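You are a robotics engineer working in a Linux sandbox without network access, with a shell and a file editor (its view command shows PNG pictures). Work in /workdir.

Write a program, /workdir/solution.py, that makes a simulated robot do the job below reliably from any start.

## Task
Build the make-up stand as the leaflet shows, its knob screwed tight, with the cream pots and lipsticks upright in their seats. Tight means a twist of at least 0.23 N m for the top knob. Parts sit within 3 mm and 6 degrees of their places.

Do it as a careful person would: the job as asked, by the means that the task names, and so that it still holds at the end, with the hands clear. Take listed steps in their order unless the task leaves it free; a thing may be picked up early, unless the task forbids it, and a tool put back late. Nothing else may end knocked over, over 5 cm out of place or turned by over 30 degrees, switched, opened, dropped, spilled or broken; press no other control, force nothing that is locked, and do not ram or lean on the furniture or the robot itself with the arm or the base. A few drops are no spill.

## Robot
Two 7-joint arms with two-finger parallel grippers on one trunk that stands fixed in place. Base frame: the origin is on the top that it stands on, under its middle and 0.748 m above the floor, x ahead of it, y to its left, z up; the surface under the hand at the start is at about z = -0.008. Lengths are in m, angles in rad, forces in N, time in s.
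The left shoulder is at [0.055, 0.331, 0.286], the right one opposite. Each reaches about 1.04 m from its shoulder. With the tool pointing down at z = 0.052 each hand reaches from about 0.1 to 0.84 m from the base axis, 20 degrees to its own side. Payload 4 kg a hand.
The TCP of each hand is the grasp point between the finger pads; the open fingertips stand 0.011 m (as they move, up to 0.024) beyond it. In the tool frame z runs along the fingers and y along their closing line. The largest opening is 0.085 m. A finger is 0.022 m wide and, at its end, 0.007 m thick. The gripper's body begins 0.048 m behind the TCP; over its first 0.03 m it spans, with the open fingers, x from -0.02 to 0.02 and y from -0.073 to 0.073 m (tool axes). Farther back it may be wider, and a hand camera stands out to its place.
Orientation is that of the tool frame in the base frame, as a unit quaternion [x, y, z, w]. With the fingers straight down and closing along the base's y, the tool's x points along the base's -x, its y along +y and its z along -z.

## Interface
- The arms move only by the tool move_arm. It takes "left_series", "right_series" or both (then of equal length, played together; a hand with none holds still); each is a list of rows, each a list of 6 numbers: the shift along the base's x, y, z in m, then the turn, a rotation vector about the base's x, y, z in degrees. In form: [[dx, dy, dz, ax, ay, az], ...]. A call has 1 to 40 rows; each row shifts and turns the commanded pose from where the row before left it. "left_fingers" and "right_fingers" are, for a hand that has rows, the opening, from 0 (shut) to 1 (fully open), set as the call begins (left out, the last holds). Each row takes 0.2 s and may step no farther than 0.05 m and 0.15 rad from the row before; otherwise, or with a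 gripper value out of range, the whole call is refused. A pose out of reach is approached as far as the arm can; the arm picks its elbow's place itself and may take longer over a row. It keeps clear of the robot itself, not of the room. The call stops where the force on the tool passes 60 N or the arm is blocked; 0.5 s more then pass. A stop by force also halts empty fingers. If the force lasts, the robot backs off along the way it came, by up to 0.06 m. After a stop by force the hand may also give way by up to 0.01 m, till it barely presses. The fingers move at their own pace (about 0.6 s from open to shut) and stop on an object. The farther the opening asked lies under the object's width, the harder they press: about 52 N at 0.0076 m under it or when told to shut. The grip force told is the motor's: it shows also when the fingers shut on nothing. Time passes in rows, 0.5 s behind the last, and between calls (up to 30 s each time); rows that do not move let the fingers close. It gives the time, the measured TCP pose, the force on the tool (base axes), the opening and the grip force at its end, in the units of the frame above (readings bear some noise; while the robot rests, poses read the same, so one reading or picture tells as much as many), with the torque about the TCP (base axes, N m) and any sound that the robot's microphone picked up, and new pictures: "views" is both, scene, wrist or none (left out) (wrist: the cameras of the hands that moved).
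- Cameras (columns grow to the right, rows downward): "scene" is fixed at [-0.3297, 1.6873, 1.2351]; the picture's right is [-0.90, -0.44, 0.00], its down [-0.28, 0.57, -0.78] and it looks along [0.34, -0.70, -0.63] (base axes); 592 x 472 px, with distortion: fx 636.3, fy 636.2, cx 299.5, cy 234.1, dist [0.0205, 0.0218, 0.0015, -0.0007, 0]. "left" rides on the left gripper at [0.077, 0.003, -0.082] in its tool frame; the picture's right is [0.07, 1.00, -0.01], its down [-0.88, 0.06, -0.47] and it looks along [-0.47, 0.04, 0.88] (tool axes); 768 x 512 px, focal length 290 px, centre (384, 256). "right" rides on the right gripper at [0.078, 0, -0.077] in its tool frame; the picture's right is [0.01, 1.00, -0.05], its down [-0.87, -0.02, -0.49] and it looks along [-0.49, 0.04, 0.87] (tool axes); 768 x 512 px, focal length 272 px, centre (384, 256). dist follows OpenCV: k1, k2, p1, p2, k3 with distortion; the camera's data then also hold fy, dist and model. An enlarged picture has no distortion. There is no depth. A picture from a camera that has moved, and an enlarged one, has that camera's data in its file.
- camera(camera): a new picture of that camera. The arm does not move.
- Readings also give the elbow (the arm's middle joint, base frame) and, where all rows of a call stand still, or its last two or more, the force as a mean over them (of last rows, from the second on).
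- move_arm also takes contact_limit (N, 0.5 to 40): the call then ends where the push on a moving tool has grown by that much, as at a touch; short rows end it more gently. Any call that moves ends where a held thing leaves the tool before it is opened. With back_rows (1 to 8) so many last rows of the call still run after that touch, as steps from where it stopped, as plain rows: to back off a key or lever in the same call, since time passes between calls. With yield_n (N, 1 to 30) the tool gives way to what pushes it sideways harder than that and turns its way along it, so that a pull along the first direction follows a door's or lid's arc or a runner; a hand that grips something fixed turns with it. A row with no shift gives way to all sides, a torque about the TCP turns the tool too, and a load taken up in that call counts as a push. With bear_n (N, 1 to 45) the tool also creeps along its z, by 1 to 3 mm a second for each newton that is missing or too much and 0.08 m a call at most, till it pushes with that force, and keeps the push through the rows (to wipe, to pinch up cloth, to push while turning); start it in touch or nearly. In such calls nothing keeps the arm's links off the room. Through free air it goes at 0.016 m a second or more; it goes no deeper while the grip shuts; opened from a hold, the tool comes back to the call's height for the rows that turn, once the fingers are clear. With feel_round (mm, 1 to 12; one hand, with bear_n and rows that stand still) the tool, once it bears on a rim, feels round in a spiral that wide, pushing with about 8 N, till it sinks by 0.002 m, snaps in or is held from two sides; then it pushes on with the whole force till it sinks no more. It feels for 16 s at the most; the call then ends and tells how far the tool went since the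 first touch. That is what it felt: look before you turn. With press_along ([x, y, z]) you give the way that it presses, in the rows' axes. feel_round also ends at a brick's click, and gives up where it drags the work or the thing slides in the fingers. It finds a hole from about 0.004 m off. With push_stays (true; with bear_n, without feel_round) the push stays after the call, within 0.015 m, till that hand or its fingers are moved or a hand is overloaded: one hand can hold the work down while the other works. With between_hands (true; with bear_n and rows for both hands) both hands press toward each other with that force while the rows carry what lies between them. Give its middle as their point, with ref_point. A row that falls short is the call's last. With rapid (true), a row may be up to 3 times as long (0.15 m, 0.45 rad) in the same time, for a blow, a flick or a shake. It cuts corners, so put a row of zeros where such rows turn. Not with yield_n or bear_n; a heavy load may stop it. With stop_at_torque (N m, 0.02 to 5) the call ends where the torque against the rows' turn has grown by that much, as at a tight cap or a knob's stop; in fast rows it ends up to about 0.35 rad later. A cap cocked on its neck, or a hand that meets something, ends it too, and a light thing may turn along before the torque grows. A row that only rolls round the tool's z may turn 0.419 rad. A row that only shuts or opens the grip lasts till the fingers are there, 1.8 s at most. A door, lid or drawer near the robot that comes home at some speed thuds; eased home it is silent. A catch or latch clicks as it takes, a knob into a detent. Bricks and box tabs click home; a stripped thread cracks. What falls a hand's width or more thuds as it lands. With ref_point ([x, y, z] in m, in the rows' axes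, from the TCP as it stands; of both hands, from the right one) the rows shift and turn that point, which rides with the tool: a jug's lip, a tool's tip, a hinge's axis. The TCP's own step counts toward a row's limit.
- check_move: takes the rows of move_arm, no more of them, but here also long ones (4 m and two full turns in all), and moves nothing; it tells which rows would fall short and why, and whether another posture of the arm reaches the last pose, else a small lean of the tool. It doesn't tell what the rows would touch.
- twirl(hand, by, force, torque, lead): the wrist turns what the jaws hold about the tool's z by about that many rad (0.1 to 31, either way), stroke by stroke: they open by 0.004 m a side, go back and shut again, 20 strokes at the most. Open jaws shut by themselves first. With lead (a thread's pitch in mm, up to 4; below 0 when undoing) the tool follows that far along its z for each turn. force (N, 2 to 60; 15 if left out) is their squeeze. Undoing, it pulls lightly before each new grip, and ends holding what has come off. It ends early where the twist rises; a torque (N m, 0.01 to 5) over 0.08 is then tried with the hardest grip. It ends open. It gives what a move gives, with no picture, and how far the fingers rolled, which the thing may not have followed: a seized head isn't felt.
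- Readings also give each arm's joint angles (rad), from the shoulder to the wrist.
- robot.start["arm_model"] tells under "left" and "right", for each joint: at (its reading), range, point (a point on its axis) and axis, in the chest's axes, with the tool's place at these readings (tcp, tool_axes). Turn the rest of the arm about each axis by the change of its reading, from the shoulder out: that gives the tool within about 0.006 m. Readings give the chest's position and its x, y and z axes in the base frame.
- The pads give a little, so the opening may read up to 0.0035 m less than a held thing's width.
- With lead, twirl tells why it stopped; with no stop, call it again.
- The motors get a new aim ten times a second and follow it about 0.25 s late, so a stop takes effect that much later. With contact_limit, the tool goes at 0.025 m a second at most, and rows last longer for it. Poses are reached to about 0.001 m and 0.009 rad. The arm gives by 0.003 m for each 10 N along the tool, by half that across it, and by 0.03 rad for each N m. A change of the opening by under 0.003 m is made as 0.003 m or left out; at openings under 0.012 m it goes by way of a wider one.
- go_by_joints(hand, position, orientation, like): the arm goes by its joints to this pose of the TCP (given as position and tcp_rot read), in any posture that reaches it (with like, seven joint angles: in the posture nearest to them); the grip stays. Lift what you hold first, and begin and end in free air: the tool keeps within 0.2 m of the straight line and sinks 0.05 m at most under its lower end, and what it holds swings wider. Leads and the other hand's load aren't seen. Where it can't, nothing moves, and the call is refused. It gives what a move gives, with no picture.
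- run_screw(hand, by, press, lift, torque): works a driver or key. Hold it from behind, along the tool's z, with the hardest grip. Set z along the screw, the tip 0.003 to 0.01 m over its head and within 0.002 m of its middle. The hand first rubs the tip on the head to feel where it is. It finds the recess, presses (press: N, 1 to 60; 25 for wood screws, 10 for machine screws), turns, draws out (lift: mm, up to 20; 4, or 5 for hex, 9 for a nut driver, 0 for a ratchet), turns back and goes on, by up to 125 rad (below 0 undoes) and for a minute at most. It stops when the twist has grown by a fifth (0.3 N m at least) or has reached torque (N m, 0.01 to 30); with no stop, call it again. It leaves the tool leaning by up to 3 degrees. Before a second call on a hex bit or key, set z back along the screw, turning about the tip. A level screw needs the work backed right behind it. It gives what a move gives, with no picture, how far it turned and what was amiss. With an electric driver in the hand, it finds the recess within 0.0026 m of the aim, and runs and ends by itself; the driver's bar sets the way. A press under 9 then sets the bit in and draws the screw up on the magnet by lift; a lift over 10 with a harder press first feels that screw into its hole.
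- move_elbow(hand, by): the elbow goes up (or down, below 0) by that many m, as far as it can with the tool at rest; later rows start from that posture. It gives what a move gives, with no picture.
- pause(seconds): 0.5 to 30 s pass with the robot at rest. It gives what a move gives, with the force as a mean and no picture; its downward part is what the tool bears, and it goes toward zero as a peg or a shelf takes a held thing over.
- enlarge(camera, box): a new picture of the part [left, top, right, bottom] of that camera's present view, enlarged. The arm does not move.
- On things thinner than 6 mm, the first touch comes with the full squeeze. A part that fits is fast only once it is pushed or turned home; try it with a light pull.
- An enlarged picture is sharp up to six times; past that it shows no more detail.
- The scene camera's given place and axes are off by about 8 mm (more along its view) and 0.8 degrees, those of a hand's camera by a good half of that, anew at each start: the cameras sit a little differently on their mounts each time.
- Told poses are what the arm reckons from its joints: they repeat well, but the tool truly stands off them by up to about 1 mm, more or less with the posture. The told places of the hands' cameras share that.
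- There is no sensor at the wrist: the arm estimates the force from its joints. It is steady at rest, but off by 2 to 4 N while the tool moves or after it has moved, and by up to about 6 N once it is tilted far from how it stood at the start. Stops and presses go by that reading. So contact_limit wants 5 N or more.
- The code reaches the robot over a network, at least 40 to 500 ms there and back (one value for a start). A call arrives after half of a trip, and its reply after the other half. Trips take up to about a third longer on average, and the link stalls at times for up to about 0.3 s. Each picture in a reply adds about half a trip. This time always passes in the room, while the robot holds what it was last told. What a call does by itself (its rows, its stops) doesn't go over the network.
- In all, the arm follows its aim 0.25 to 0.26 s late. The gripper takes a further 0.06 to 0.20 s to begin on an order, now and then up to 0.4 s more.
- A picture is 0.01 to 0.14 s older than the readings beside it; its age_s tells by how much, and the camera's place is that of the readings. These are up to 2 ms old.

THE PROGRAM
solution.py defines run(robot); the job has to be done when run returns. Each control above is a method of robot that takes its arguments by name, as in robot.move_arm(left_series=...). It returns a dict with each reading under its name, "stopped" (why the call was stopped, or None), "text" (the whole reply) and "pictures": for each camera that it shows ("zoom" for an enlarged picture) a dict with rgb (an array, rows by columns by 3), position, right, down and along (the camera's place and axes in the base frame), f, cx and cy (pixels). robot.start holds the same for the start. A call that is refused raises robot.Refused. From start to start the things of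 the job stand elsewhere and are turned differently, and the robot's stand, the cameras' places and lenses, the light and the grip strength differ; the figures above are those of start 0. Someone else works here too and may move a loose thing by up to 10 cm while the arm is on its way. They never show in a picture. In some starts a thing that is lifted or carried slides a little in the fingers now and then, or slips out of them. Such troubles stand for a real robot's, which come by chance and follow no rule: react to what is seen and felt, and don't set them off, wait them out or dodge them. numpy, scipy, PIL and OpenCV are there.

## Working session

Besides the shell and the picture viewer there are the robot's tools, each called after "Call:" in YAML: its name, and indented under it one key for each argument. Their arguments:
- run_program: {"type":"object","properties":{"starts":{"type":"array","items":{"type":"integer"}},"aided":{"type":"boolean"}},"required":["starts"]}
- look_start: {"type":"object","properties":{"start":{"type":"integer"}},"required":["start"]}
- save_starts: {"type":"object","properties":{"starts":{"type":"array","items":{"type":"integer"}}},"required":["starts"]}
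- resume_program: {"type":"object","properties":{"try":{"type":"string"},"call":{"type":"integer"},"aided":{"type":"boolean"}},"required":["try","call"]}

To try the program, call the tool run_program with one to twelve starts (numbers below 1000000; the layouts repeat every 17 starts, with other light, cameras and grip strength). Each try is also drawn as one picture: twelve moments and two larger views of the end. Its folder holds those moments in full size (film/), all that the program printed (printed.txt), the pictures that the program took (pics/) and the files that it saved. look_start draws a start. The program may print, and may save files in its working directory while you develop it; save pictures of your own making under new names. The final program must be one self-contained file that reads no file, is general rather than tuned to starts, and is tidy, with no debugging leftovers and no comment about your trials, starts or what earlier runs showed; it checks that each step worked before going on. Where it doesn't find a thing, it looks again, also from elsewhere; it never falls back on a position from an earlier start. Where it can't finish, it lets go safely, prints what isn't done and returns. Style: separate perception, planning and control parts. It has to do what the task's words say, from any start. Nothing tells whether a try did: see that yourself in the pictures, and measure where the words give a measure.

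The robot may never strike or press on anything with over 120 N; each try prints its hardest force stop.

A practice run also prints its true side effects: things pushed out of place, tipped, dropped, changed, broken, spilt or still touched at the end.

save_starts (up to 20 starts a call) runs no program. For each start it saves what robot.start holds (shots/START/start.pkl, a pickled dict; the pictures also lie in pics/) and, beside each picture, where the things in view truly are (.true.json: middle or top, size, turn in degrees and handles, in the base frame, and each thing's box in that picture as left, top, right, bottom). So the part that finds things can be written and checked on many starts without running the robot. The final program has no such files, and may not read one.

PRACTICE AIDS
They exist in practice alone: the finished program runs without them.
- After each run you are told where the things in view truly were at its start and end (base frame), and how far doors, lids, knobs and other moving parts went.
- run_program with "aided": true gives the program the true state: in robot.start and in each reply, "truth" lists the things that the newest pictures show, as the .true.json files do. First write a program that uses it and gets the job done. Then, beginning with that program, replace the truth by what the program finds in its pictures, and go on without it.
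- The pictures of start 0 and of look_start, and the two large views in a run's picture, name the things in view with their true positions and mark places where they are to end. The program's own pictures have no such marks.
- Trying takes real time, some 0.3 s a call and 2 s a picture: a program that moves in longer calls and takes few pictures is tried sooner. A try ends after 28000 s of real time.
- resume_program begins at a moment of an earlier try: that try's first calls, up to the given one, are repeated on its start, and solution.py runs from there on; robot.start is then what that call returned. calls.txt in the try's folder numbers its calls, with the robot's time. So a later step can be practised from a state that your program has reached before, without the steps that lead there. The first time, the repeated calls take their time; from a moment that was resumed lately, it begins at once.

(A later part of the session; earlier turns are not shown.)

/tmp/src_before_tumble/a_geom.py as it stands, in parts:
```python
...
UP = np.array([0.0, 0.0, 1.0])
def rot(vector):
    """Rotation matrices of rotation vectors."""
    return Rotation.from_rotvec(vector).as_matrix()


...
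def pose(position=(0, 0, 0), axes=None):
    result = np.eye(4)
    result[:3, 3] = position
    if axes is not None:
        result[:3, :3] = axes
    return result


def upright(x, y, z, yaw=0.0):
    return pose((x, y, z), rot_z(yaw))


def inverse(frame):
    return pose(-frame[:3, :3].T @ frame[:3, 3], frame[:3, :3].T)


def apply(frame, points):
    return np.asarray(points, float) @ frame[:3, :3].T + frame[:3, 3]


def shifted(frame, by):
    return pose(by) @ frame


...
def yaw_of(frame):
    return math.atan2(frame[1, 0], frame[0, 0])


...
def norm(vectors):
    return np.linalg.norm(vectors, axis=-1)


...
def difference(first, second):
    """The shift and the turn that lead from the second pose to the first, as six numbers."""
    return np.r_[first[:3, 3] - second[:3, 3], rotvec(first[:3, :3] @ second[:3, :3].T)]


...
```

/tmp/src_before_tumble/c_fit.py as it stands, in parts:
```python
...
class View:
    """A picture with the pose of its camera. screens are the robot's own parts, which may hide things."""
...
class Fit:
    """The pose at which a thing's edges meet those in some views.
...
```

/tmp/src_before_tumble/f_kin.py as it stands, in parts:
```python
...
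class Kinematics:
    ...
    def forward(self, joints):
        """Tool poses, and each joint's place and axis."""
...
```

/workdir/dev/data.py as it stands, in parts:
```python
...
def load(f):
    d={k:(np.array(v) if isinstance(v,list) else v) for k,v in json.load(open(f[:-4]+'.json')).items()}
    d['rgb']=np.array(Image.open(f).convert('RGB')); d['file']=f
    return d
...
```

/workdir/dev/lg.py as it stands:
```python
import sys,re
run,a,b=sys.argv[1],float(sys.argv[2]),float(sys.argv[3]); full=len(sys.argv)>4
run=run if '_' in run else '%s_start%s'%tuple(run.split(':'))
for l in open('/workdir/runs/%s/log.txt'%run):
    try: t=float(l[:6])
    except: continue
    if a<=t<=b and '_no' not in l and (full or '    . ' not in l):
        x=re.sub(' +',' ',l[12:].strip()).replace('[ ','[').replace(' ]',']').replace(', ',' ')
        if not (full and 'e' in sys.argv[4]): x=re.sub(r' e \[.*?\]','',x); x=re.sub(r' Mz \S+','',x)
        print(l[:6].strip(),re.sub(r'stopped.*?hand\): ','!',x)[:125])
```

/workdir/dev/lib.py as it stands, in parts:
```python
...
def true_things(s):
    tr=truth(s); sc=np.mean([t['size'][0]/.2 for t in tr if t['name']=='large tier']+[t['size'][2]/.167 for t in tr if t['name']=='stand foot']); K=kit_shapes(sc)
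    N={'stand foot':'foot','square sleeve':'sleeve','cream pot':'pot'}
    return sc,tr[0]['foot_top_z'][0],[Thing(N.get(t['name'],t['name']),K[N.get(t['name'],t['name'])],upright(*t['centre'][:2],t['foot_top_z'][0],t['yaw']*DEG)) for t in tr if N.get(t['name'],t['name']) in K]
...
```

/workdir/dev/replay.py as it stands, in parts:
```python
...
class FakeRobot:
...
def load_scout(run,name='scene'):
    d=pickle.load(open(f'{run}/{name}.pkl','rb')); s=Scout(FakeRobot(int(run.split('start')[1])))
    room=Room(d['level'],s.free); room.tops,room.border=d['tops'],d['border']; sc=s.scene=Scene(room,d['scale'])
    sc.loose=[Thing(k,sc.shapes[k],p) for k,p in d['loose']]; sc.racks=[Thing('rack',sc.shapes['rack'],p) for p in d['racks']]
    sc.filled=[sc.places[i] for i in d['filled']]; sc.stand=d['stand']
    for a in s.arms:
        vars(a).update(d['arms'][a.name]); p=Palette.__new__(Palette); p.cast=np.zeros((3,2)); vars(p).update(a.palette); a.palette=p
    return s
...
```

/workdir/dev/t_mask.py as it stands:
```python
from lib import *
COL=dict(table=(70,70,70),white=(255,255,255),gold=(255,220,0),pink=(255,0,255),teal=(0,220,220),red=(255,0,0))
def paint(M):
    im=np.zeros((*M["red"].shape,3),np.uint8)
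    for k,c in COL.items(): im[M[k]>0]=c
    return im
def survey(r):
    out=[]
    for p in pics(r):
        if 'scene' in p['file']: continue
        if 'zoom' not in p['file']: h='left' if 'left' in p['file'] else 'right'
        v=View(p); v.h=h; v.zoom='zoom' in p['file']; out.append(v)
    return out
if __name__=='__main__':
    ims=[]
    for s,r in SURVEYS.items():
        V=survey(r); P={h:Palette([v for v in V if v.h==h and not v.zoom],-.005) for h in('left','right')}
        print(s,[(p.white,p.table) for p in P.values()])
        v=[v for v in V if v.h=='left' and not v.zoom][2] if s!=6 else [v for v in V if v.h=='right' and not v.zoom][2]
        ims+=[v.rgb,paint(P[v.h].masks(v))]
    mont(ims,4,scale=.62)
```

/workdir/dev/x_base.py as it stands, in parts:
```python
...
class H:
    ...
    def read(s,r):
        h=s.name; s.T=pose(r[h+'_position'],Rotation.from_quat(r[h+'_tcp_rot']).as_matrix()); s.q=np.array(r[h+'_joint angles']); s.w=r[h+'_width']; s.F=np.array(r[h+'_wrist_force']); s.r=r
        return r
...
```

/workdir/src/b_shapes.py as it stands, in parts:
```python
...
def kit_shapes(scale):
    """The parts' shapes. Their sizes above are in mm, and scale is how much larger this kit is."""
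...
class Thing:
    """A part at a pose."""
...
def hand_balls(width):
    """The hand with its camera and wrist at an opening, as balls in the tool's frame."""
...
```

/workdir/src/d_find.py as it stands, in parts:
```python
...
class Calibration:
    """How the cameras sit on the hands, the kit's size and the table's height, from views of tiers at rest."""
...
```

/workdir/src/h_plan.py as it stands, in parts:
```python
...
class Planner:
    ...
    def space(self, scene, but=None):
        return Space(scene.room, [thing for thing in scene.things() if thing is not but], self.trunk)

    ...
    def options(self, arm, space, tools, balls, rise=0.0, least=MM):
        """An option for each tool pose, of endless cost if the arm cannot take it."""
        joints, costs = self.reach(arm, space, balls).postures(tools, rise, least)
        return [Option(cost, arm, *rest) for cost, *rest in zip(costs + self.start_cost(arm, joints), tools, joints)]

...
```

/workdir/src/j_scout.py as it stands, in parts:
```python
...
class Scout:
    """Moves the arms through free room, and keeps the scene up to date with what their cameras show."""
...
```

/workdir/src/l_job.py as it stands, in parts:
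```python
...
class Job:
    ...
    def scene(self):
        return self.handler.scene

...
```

```bash
cd /workdir && python dev/lg.py 030:22 0 460 | grep -v REFUSED | cut -c1-125 | head -36
```

```text
3.2 discs [('foot' array([0.367 0.153 0.003]) np.float32(0.9886048)) ('large tier' array([0.475 0.445 -0.004]) np.float32(1.0
20.9 FIT 001 cal large tier q 0.96 w 0.93 n 1879 [4. -7.7 0.8 -0.2 0.7 -0.6]
29.6 FIT 002 cal large tier q 0.96 w 0.92 n 1838 [-8.7 7.7 -4.1 0.2 -0. 0.2]
34.1 FIT 003 cal large tier q 0.93 w 0.89 n 1758 [-1.6 2.1 1.3 -0.2 0. -0.]
46.1 FIT 004 cal large tier q 0.95 w 0.93 n 1779 [3. 7.5 -1.1 0.3 -0.1 0.]
53.1 FIT 005 cal large tier q 0.94 w 0.93 n 1729 [2.1 0.5 0.4 0.1 -0.2 -0.2]
57.5 FIT 006 cal large tier q 0.97 w 0.95 n 1860 [3. 1.6 0.7 0.3 -0.2 -0.]
65.3 FIT 007 cal large tier q 0.95 w 0.93 n 1881 [-2.3 -2. -1.5 0.1 -0. 0.2]
65.3 calibrated left 7 {'left': np.float64(2.8719075621179355)} 1.0041909339439974 -0.010817759207796356 [0.33 0.126 9.002 6.
65.3 TROUBLE the views of the left camera do not agree
69.7 discs []
80.6 discs [('foot' array([0.375 0.155 0.001]) np.float32(0.98269767)) ('small tier' array([0.457 -0.108 -0.008]) np.float32(
84.0 discs [('foot' array([0.372 0.158 0.002]) np.float32(0.98279077)) ('small tier' array([0.453 -0.104 -0.002]) np.float32(
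87.6 discs [('foot' array([0.377 0.159 0.]) np.float32(0.98279077)) ('small tier' array([0.453 -0.104 -0.002]) np.float32(0.9
91.5 discs [('foot' array([0.377 0.159 0.]) np.float32(0.98279077)) ('small tier' array([0.458 -0.107 -0.001]) np.float32(0.9
94.5 discs [('foot' array([0.377 0.159 0.]) np.float32(0.98279077)) ('small tier' array([0.458 -0.107 -0.001]) np.float32(0.9
98.4 discs [('foot' array([0.377 0.159 0.]) np.float32(0.98279077)) ('small tier' array([0.458 -0.107 -0.001]) np.float32(0.9
102.6 discs [('foot' array([0.372 0.161 -0.002]) np.float32(0.98269767)) ('small tier' array([0.458 -0.107 -0.001]) np.float3
108.7 discs [('foot' array([0.376 0.159 -0.013]) np.float32(1.0066978)) ('small tier' array([0.46  -0.105 -0.002]) np.float32
112.4 discs [('foot' array([0.376 0.159 -0.013]) np.float32(1.0066978)) ('small tier' array([0.458 -0.111 -0.008]) np.float32
115.3 discs [('foot' array([0.376 0.159 -0.013]) np.float32(1.0066978)) ('small tier' array([0.458 -0.111 -0.008]) np.float32
117.9 discs [('foot' array([0.376 0.159 -0.013]) np.float32(1.0066978)) ('small tier' array([0.458 -0.111 -0.008]) np.float32
121.6 discs [('foot' array([0.376 0.159 -0.013]) np.float32(1.0066978)) ('small tier' array([0.458 -0.111 -0.008]) np.float32
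125.1 discs [('foot' array([0.376 0.159 -0.013]) np.float32(1.0066978)) ('small tier' array([0.458 -0.111 -0.008]) np.float32
131.7 discs [('foot' array([0.376 0.164 -0.001]) np.float32(0.98279077)) ('small tier' array([0.458 -0.111 -0.008]) np.float3
136.1 discs [('foot' array([0.376 0.164 -0.001]) np.float32(0.98279077)) ('small tier' array([0.458 -0.104 -0.01]) np.float32
143.0 discs [('foot' array([0.376 0.164 -0.001]) np.float32(0.98279077)) ('small tier' array([0.458 -0.104 -0.01]) np.float32
146.0 discs [('foot' array([0.376 0.164 -0.001]) np.float32(0.98279077)) ('small tier' array([0.46  -0.111 -0.003]) np.float3
149.1 discs [('foot' array([0.376 0.164 -0.001]) np.float32(0.98279077)) ('small tier' array([0.46  -0.111 -0.003]) np.float3
152.1 discs [('foot' array([0.376 0.164 -0.001]) np.float32(0.98279077)) ('small tier' array([0.46  -0.111 -0.003]) np.float3
172.7 discs [('foot' array([0.376 0.164 -0.001]) np.float32(0.98279077)) ('small tier' array([0.46  -0.111 -0.003]) np.float3
194.2 discs [('foot' array([0.365 0.176 0.021]) np.float32(0.9407907)) ('small tier' array([0.46  -0.111 -0.003]) np.float32(
199.4 FIT 008 cal large tier q 0.97 w 0.95 n 1842 [1.3 -1.3 -4.3 -0.2 -0.2 -0.2]
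207.5 FIT 009 cal large tier q 0.97 w 0.95 n 1800 [5.6 -3. -0.3 0.1 -0. -0.1]
214.5 FIT 010 cal large tier q 0.94 w 0.91 n 1680 [7.3 -5. 0.6 0.1 0.1 0.]
225.9 FIT 011 cal large tier q 0.93 w 0.90 n 1736 [-2.2 0.9 -0.7 0.1 -0.1 0.]
```

```bash
cd /workdir && grep -h "calibrated" runs/0{24,26,27,30}_*/log.txt | python -c "
import sys,re
v=[float(re.findall(r'float64\((.*?)\)',l)[-1]) for l in sys.stdin]; print(sorted(round(x,1) for x in v))"; grep calibrated runs/030_start22/log.txt | sed 's/np.float64//g; s/\([0-9]\.[0-9][0-9][0-9][0-9]\)[0-9]*/\1/g; s/  */ /g' | head -5; cat > dev/t_cal.py <<'E'
from replay import *
def load_cal(run):
    L=open(run+'/log.txt').read().split('\n'); out=[]; cur=[]
    for l in L:
        if ' cal ' in l and float(l.split(' q ')[1][:4])>.7: cur.append(int(l.split('FIT ')[1][:3]))
        if 'calibrated' in l: out.append((l.split('calibrated ')[1].split()[0],cur,float(l.split('} ')[1].split()[0]))); cur=[]
    return out
def views(run,ns):
    J={j:json.load(open(j)) for j in sorted(glob.glob(run+'/pics/*zoom*.json'))}
    for n in ns:
        d=pickle.load(open(f'{run}/o/{n:03d}.pkl','rb'))
        j=next(j for j,q in J.items() if norm(np.array(q['position'])-d['told'][:3,3])<2e-4)
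        v=View(load(j[:-4]+'png')); v.camera=d['camera']; yield v,d
if __name__=='__main__':
  for r in sys.argv[1:]:
    run='/workdir/runs/%s_start%s'%tuple(r.split(':'))
    for h,ns,sc in load_cal(run)[:2]:
        S=[]
        for v,d in views(run,ns):
            t=Thing(d['thing'][0],kit_shapes(sc)[d['thing'][0]],d['fit']); f=Fit(t,[v],[.01]*3+[.03]*3); S.append((v.told,inverse(v.camera)@f.pose))
        def res(x,full):
            E=[]
            for T,O in S:
                p=O[:3,3]*x[10]; p=p*[1,1,1+x[11]*full]
                E.append(difference(T@pose(x[:3],rot(x[3:6]))@pose(p,O[:3,:3]),upright(*x[6:10]))/Calibration.NOISE)
            return np.r_[np.ravel(E),x[:6]/.006,x[11]/.05]
        for full in (0,1):
            o=least_squares(res,np.r_[np.zeros(6),f.pose[:3,3],yaw_of(f.pose),1,0],args=(full,),x_scale=1e-3)
            print(r,h,full,'rms %.2f'%np.sqrt(np.mean(o.fun[:-7]**2)),(o.x[:9]*1e3).round(1),'scale %.4f f %.4f'%(o.x[10]*sc,o.x[11]))
            if len(sys.argv)==2 and not full: print((o.fun[:-7].reshape(-1,6)*Calibration.NOISE*1e3).round(1))
E
cd dev; python t_cal.py 030:22
```

```text
[0.3, 0.3, 0.3, 0.4, 0.4, 0.4, 0.4, 0.4, 0.4, 0.4, 0.4, 0.5, 0.5, 0.5, 0.5, 0.5, 0.5, 0.5, 0.5, 0.5, 0.5, 0.5, 0.5, 0.5, 0.5, 0.5, 0.5, 0.5, 0.5, 0.5, 0.5, 0.6, 0.6, 0.6, 0.6, 0.6, 0.6, 0.6, 0.6, 0.6, 0.6, 0.6, 0.6, 0.6, 0.6, 0.6, 0.7, 0.7, 0.7, 0.7, 0.7, 0.7, 0.7, 0.7, 0.8, 0.8, 0.8, 0.8, 0.8, 0.8, 0.9, 0.9, 0.9, 1.0, 1.0, 1.0, 1.1, 1.1, 1.4, 1.8, 2.8, 2.9, 3.0, 3.0, 3.1, 3.4, 3.5, 3.8]
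 65.3 11.0 calibrated left 7 {'left': (2.8719)} 1.0041 -0.0108 [ 0.33 0.126 9.002 6.442 -3.143 0.675]
 244.8 36.1 calibrated left 7 {'left': (2.7989)} 1.0055 -0.0104 [ 0.109 0.587 8.4 5.1 -3.377 0.573]
 461.9 63.9 calibrated left 7 {'left': (2.9745)} 1.0100 -0.0104 [ 0.399 0.802 7.278 7.398 -1.916 -0.689]
 695.2 90.5 calibrated right 7 {'right': (0.5645)} 1.0075 -0.0083 [ 0.466 3.086 3.509 3.817 -0.783 3.108]
 773.8 99.5 calibrated left 7 {'right': (0.5645), 'left': (3.4861)} 1.0079 -0.0087 [-0.312 1.386 7.018 7.451 -3.072 0.127]
030:22 left 0 rms 2.80 [  0.5   0.2   9.1   6.5  -4.5   2.3 478.2 441.3 -10.7] scale 1.0039 f 0.0000
[[ 2.3 -0.6  0.9  2.4  2.3 -0.5]
 [-1.9  0.7 -0.8  3.4  1.5  0.6]
 [-1.3 -0.1 -0.2  0.2 -0.2 -0.4]
 [-0.6  0.3 -0.1  4.8 -2.4 -0.3]
 [ 1.  -0.2  0.   0.7 -1.4 -2.7]
 [ 2.4  0.6  1.1  4.4 -1.7 -0.8]
 [-1.9 -0.8 -0.9  2.1 -2.3  4.1]]
030:22 left 1 rms 2.77 [  0.5  -1.1   8.7   7.1  -4.5   2.3 478.3 441.4 -10.6] scale 0.9825 f 0.0228
030:22 left 0 rms 2.65 [  0.2   0.3   8.3   5.   -5.4   2.3 478.  441.6 -10.8] scale 1.0065 f 0.0000
[[-1.3 -0.5 -1.   3.8 -3.   3.6]
 [-0.1  0.6 -0.1  6.2 -1.3 -0.8]
 [ 1.   1.9  0.6  4.8 -0.1 -2.2]
 [-1.5 -0.6 -0.1 -1.3 -0.4 -1.6]
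 [-1.6 -0.7 -0.5  1.9  0.8  0. ]
 [ 1.6  0.5  0.5 -0.3  4.   1.3]
 [ 1.9 -1.2  0.6  1.4  3.9 -0.4]]
030:22 left 1 rms 2.48 [  0.2  -3.3   7.8   6.1  -5.2   2.1 478.  441.5 -10.6] scale 0.9486 f 0.0631
```

```bash
cd /workdir/dev && cat > tmp.py <<'E'
from t_cal import *
run='/workdir/runs/030_start22'
C=pose([.0003,.0002,.0087],rot([.006,-.004,.001]))
J={j:json.load(open(j)) for j in sorted(glob.glob(run+'/pics/*zoom*.json'))}
for h,ns,sc in load_cal(run)[:2]:
    for v,d in views(run,ns):
        t=Thing(d['thing'][0],kit_shapes(1.0075)[d['thing'][0]],d['fit']); f=Fit(t,[v],[.01]*3+[.03]*3)
        W=v.told@C@inverse(v.camera)@f.pose; e=W[:3,3]-[.478,.4415,-.0105]
        q=next(q for j,q in J.items() if norm(np.array(q['position'])-d['told'][:3,3])<2e-4)
        print('eye',(v.eye-W[:3,3]).round(2),'right',v.told[:3,0].round(1),'e',(e*1e3).round(1),'cam',(e@v.told[:3,:3]*1e3).round(1),'f %.0f'%v.focal,v.centre.round(),v.size,q.get('age_s'))
E
python tmp.py; python lg.py 030:22 0 66 fe | cut -c1-90 | head -24
```

```text
eye [-0.09 -0.13  0.3 ] right [ 0.9 -0.4  0.1] e [ 2.5 -0.4 -0.1] cam [ 2.4 -0.6  0.4] f 691 [393. 420.] [768 512] 0.025
eye [-0.16  0.09  0.29] right [ 0.4  0.9 -0.1] e [-1.3  0.1 -1.6] cam [-0.4 -2.   0.2] f 705 [401. 463.] [768 512] 0.035
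eye [-0.06  0.09  0.18] right [ 0.8  0.6 -0.1] e [-1.2 -0.5 -0.7] cam [-1.2 -0.8  0.3] f 440 [384. 428.] [768 512] 0.038
eye [-0.01  0.01  0.2 ] right [-0.4 -0.9  0. ] e [-0.2  0.4 -0.7] cam [-0.2  0.2  0.8] f 386 [363. 375.] [768 512] 0.033
eye [-0.06 -0.08  0.17] right [-0.9  0.4 -0.1] e [ 1.6 -0.3 -0.5] cam [-1.5 -0.2  0.7] f 446 [395. 434.] [768 512] 0.041
eye [-0.1  -0.15  0.28] right [-0.9  0.4 -0.1] e [3.1 0.8 0.2] cam [-2.5  1.4  1.5] f 667 [397. 494.] [768 512] 0.044
eye [-0.08  0.14  0.29] right [-0.8 -0.6  0.1] e [-1.4 -1.2 -1.9] cam [1.7 0.4 2. ] f 701 [401. 418.] [768 512] 0.042
eye [-0.08  0.14  0.29] right [-0.8 -0.6  0.1] e [-1.4 -1.3 -1.7] cam [1.8 0.2 1.8] f 691 [395. 414.] [768 512] 0.021
eye [-0.    0.    0.21] right [-0.4 -0.9  0. ] e [-0.   0.3 -0.9] cam [-0.3 -0.1  0.9] f 382 [387. 371.] [768 512] 0.036
eye [ 0.05 -0.08  0.18] right [-0.8 -0.6 -0.1] e [ 0.7  1.9 -0.2] cam [-1.6  0.5  1.1] f 436 [386. 424.] [768 512] 0.044
eye [-0.05  0.09  0.17] right [ 0.8  0.6 -0.1] e [-1.2 -0.4 -1. ] cam [-1.2 -1.   0.4] f 439 [376. 426.] [768 512] 0.019
eye [-0.16  0.09  0.28] right [ 0.4  0.9 -0.1] e [-1.4 -0.2 -1.6] cam [-0.7 -2.   0.2] f 691 [387. 485.] [768 512] 0.035
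eye [-0.01 -0.16  0.29] right [1.  0.1 0.1] e [ 2.1  1.3 -0.1] cam [ 2.2 -1.   0.5] f 701 [386. 408.] [768 512] 0.051
eye [-0.09 -0.13  0.29] right [ 0.9 -0.4  0.1] e [ 2.6 -0.8 -0.1] cam [ 2.7 -0.3  0.3] f 701 [382. 413.] [768 512] 0.028
0.0 . l [468.6 496.3 257.3] e [0. 0. 0.] F [0.0 0.0 0.0] w 85.1 g 0.0 Mz 0.00
0.0 . r [375. -26.5 309.6] e [0. 0. 0.] F [0.0 0.0 0.0] w 85.1 g 0.1 Mz 0.00
1.8 . l [467.8 496.4 439.8] e [-0.8 0.1 -0.2] F [1.2 0.6 -1.6] w 14.1 g 0.1 Mz -0.02
3.2 . r [374.5 -27.1 440.5] e [-0.5 -0.6 0.5] F [0.9 -0.5 -0.8] w 14.4 g 0.0 Mz -0.10
3.2 discs [('foot' array([0.367 0.153 0.003]) np.float32(0.9886048)) ('large tier' array([
10.6 . r [416.4 -285.7 455.6] e [-0.1 -0.1 0.1] F [0.8 -0.6 -0.8] w 14.4 g 0.1 Mz -0.08
14.9 . r [302.5 -470.3 456.4] e [0. -0.2 0.6] F [1.1 0.1 -0.8] w 14.4 g 0.1 Mz -0.11
17.3 . l [422. 403.2 302.] e [0. -0.7 -0.2] F [0.8 0.5 0.0] w 14.1 g 0.1 Mz 0.03
19.7 . l [387.1 303.7 220.8] e [0.1 0.4 0.1] F [1.7 2.4 -0.5] w 14.1 g 0.1 Mz -0.03
20.9 . l [386.4 303.2 180.8] e [-0.5 0.3 0.3] F [1.1 1.7 -0.8] w 14.1 g 0.0 Mz -0.07
20.9 FIT 001 cal large tier q 0.96 w 0.93 n 1879 [4. -7.7 0.8 -0.2 0.7 -0.6]
23.4 . l [386.6 303. 261.3] e [-0.3 0.1 0.8] F [1.1 0.9 -1.5] w 14.1 g 0.0 Mz 0.03
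26.1 . l [336.1 370.7 220.4] e [-0.3 -0.1 -0.2] F [-0.3 0.0 -1.3] w 14.1 g 0.0 Mz -0.04
28.8 . l [401.2 482.1 274.2] e [0.4 0.4 -0.1] F [0.8 -0.3 0.2] w 14.1 g 0.0 Mz -0.15
29.6 . l [400.3 481.5 234.4] e [-0.1 0.1 -0.] F [0.9 0.9 -0.9] w 14.1 g 0.1 Mz -0.07
29.6 FIT 002 cal large tier q 0.96 w 0.92 n 1838 [-8.7 7.7 -4.1 0.2 -0. 0.2]
32.7 . l [466.2 449.2 248.] e [-0.2 -0.3 0.2] F [-0.4 0.1 -0.6] w 14.1 g 0.2 Mz -0.04
34.1 . l [466. 450.2 127.5] e [-0.5 0.5 -0.1] F [-1.7 -0.2 -1.6] w 14.1 g 0.0 Mz 0.15
34.1 FIT 003 cal large tier q 0.93 w 0.89 n 1758 [-1.6 2.1 1.3 -0.2 0. -0.]
36.9 . l [466.2 450. 248.1] e [-0.3 0.3 0.5] F [0.0 -0.5 -1.0] w 14.1 g 0.1 Mz -0.01
44.6 . l [425.8 480.1 232.] e [-0.2 0.2 0.5] F [-0.3 0.3 -0.2] w 14.1 g 0.0 Mz 0.09
46.1 . l [425.9 480.1 110.8] e [-0.2 0.5 -0.1] F [0.7 0.2 -2.2] w 14.1 g 0.0 Mz 0.05
46.1 FIT 004 cal large tier q 0.95 w 0.93 n 1779 [3. 7.5 -1.1 0.3 -0.1 0.]
48.9 . l [425.7 479.5 231.3] e [-0.4 -0.1 0.4] F [0.3 -0.3 -1.4] w 14.1 g 0.1 Mz -0.06
```

```bash
cd /workdir/dev && cat > t_cal2.py <<'E'
from t_cal import *
def data(run):
    f=run+'/cal.pkl'
    if os.path.exists(f): return pickle.load(open(f,'rb'))
    s=load_scout(run,'scene' if os.path.exists(run+'/scene.pkl') else 'end'); sp=s.planner.space(s.scene); out=[]
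    for h,ns,sc in load_cal(run)[:2]:
        S=[]; a=s.arms[h=='right']
        for v,d in views(run,ns):
            t=Thing(d['thing'][0],kit_shapes(sc)[d['thing'][0]],d['fit']); ft=Fit(t,[v],[.01]*3+[.03]*3); tool=v.told@inverse(a.mount)
            o=s.planner.options(a,sp,tool[None],hand_balls(.014),least=-1)[0]; q=o.joints if o.cost<np.inf else a.kinematics.solve(tool[None],0)[0][0]
            O=inverse(v.camera)@ft.pose; O[:3,3]/=sc; S.append((v.told,O,tool,q))
        out.append((h,S,sc,ft.pose,a.mount))
    pickle.dump(out,open(f,'wb')); return out
KIN={a.name:a.kinematics for a in Scout(FakeRobot(0)).arms}
def solve(h,S,sc,T0,mount,model):
    K=KIN[h]; _,P,A=K.forward(np.array([s[3] for s in S]))
    def res(x):
        E=[];D=[]
        for (T,O,tool,q),p,a in zip(S,P,A):
            c=tool[:3,3]
            w,dp=(x[11:14],np.zeros(3)) if model=='B' else (x[11:17]@a[:6],x[11:17]@np.cross(a,c-p)[:6]) if model=='C' else (np.zeros(3),)*2
            E.append(difference(pose(c+dp,rot(w))@shifted(T,-c)@pose(x[:3],rot(x[3:6]))@pose(O[:3,3]*x[10],O[:3,:3]),upright(*x[6:10]))/Calibration.NOISE); D.append(dp)
        return np.r_[np.ravel(E),x[:6]/.006,x[11:]/.01,np.ravel(D)/.002]
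    o=least_squares(res,np.r_[np.zeros(6),T0[:3,3],yaw_of(T0),sc,np.zeros(6)],x_scale=1e-3); x=o.x
    tip=apply(inverse(mount),UP*.04); sh=(apply(mount@pose(x[:3],rot(x[3:6])),tip)-UP*.04)*1e3
    return np.sqrt(np.mean(o.fun[:6*len(S)]**2)),sh,x
if __name__=='__main__':
    for run in [r for a in sys.argv[1:] for r in sorted(glob.glob('/workdir/runs/'+(a if '_' in a else a+'_*')))]:
        for d in data(run):
            R=[solve(*d,m) for m in 'ABC']
            print(run[-3:],d[0][0],' '.join('%.2f'%r[0] for r in R),'tip',(R[1][1]-R[0][1]).round(1),(R[2][1]-R[0][1]).round(1),'sc',' '.join('%.0f'%((r[2][10]/true_things(int(run.split('start')[1])%17)[0]-1)*1e3) for r in R),(R[2][2][11:]*1e3).round().astype(int))
E
python t_cal2.py 030 2>&1 | sed 's/  */ /g'
```

```text
t19 l 0.44 0.41 0.40 tip [-0. -0. 0.1] [-0. -0. 0.1] sc 0 0 0 [1 0 1 0 0 0]
t19 r 0.47 0.42 0.40 tip [0. 0. 0.] [ 0. -0. -0.2] sc 2 2 2 [ 0 1 -1 -1 1 1]
t20 l 0.63 0.55 0.38 tip [ 0. -0.1 0. ] [-0. 0. 1.4] sc 4 4 3 [-1 0 -1 1 1 -2]
t20 r 0.54 0.42 0.43 tip [ 0. -0. -0.3] [ 0.1 -0. -0.2] sc 0 1 2 [ 1 0 1 -1 1 0]
t21 r 0.75 0.44 0.56 tip [-0. 0. 0.2] [-0. -0.1 0.4] sc 3 2 2 [-2 0 -3 0 1 -1]
t21 l 0.63 0.43 0.51 tip [ 0. 0.1 -0.2] [ 0.1 -0. -0.8] sc -0 0 2 [ 3 1 3 -1 -1 1]
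t22 l 2.80 1.37 0.43 tip [-0.1 0.5 -0.1] [-0.2 0.2 -2.1] sc -2 -1 -2 [ 2 -2 4 1 -6 2]
t22 l 2.65 1.19 0.51 tip [-0.1 1. 0.1] [-0. 0.6 -1.2] sc 1 0 -0 [ 2 -1 5 1 -7 2]
t27 l 0.70 0.52 0.42 tip [-0. 0. -0.] [-0.1 -0. 0. ] sc 3 3 2 [-1 1 0 1 -1 0]
t27 r 0.54 0.39 0.46 tip [ 0. -0.1 -0. ] [-0. -0. -0.] sc 3 3 3 [-1 1 0 0 0 0]
t28 r 0.52 0.37 0.37 tip [ 0. -0.1 0. ] [ 0. -0. 0.2] sc 2 2 2 [ 1 0 1 0 -1 -1]
t28 l 0.56 0.37 0.37 tip [-0. -0.1 -0. ] [-0.1 -0. -0.5] sc -0 -0 -0 [0 0 0 1 1 0]
```

```bash
cd /workdir && wc -l src/*
```

```text
   122 src/a_geom.py
   289 src/b_shapes.py
   212 src/c_fit.py
   389 src/d_find.py
    78 src/dd_close.py
   139 src/e_scene.py
    77 src/f_kin.py
   203 src/g_space.py
   333 src/h_plan.py
   196 src/i_arm.py
   212 src/j_scout.py
   259 src/k_handler.py
   146 src/l_job.py
  2655 total
```

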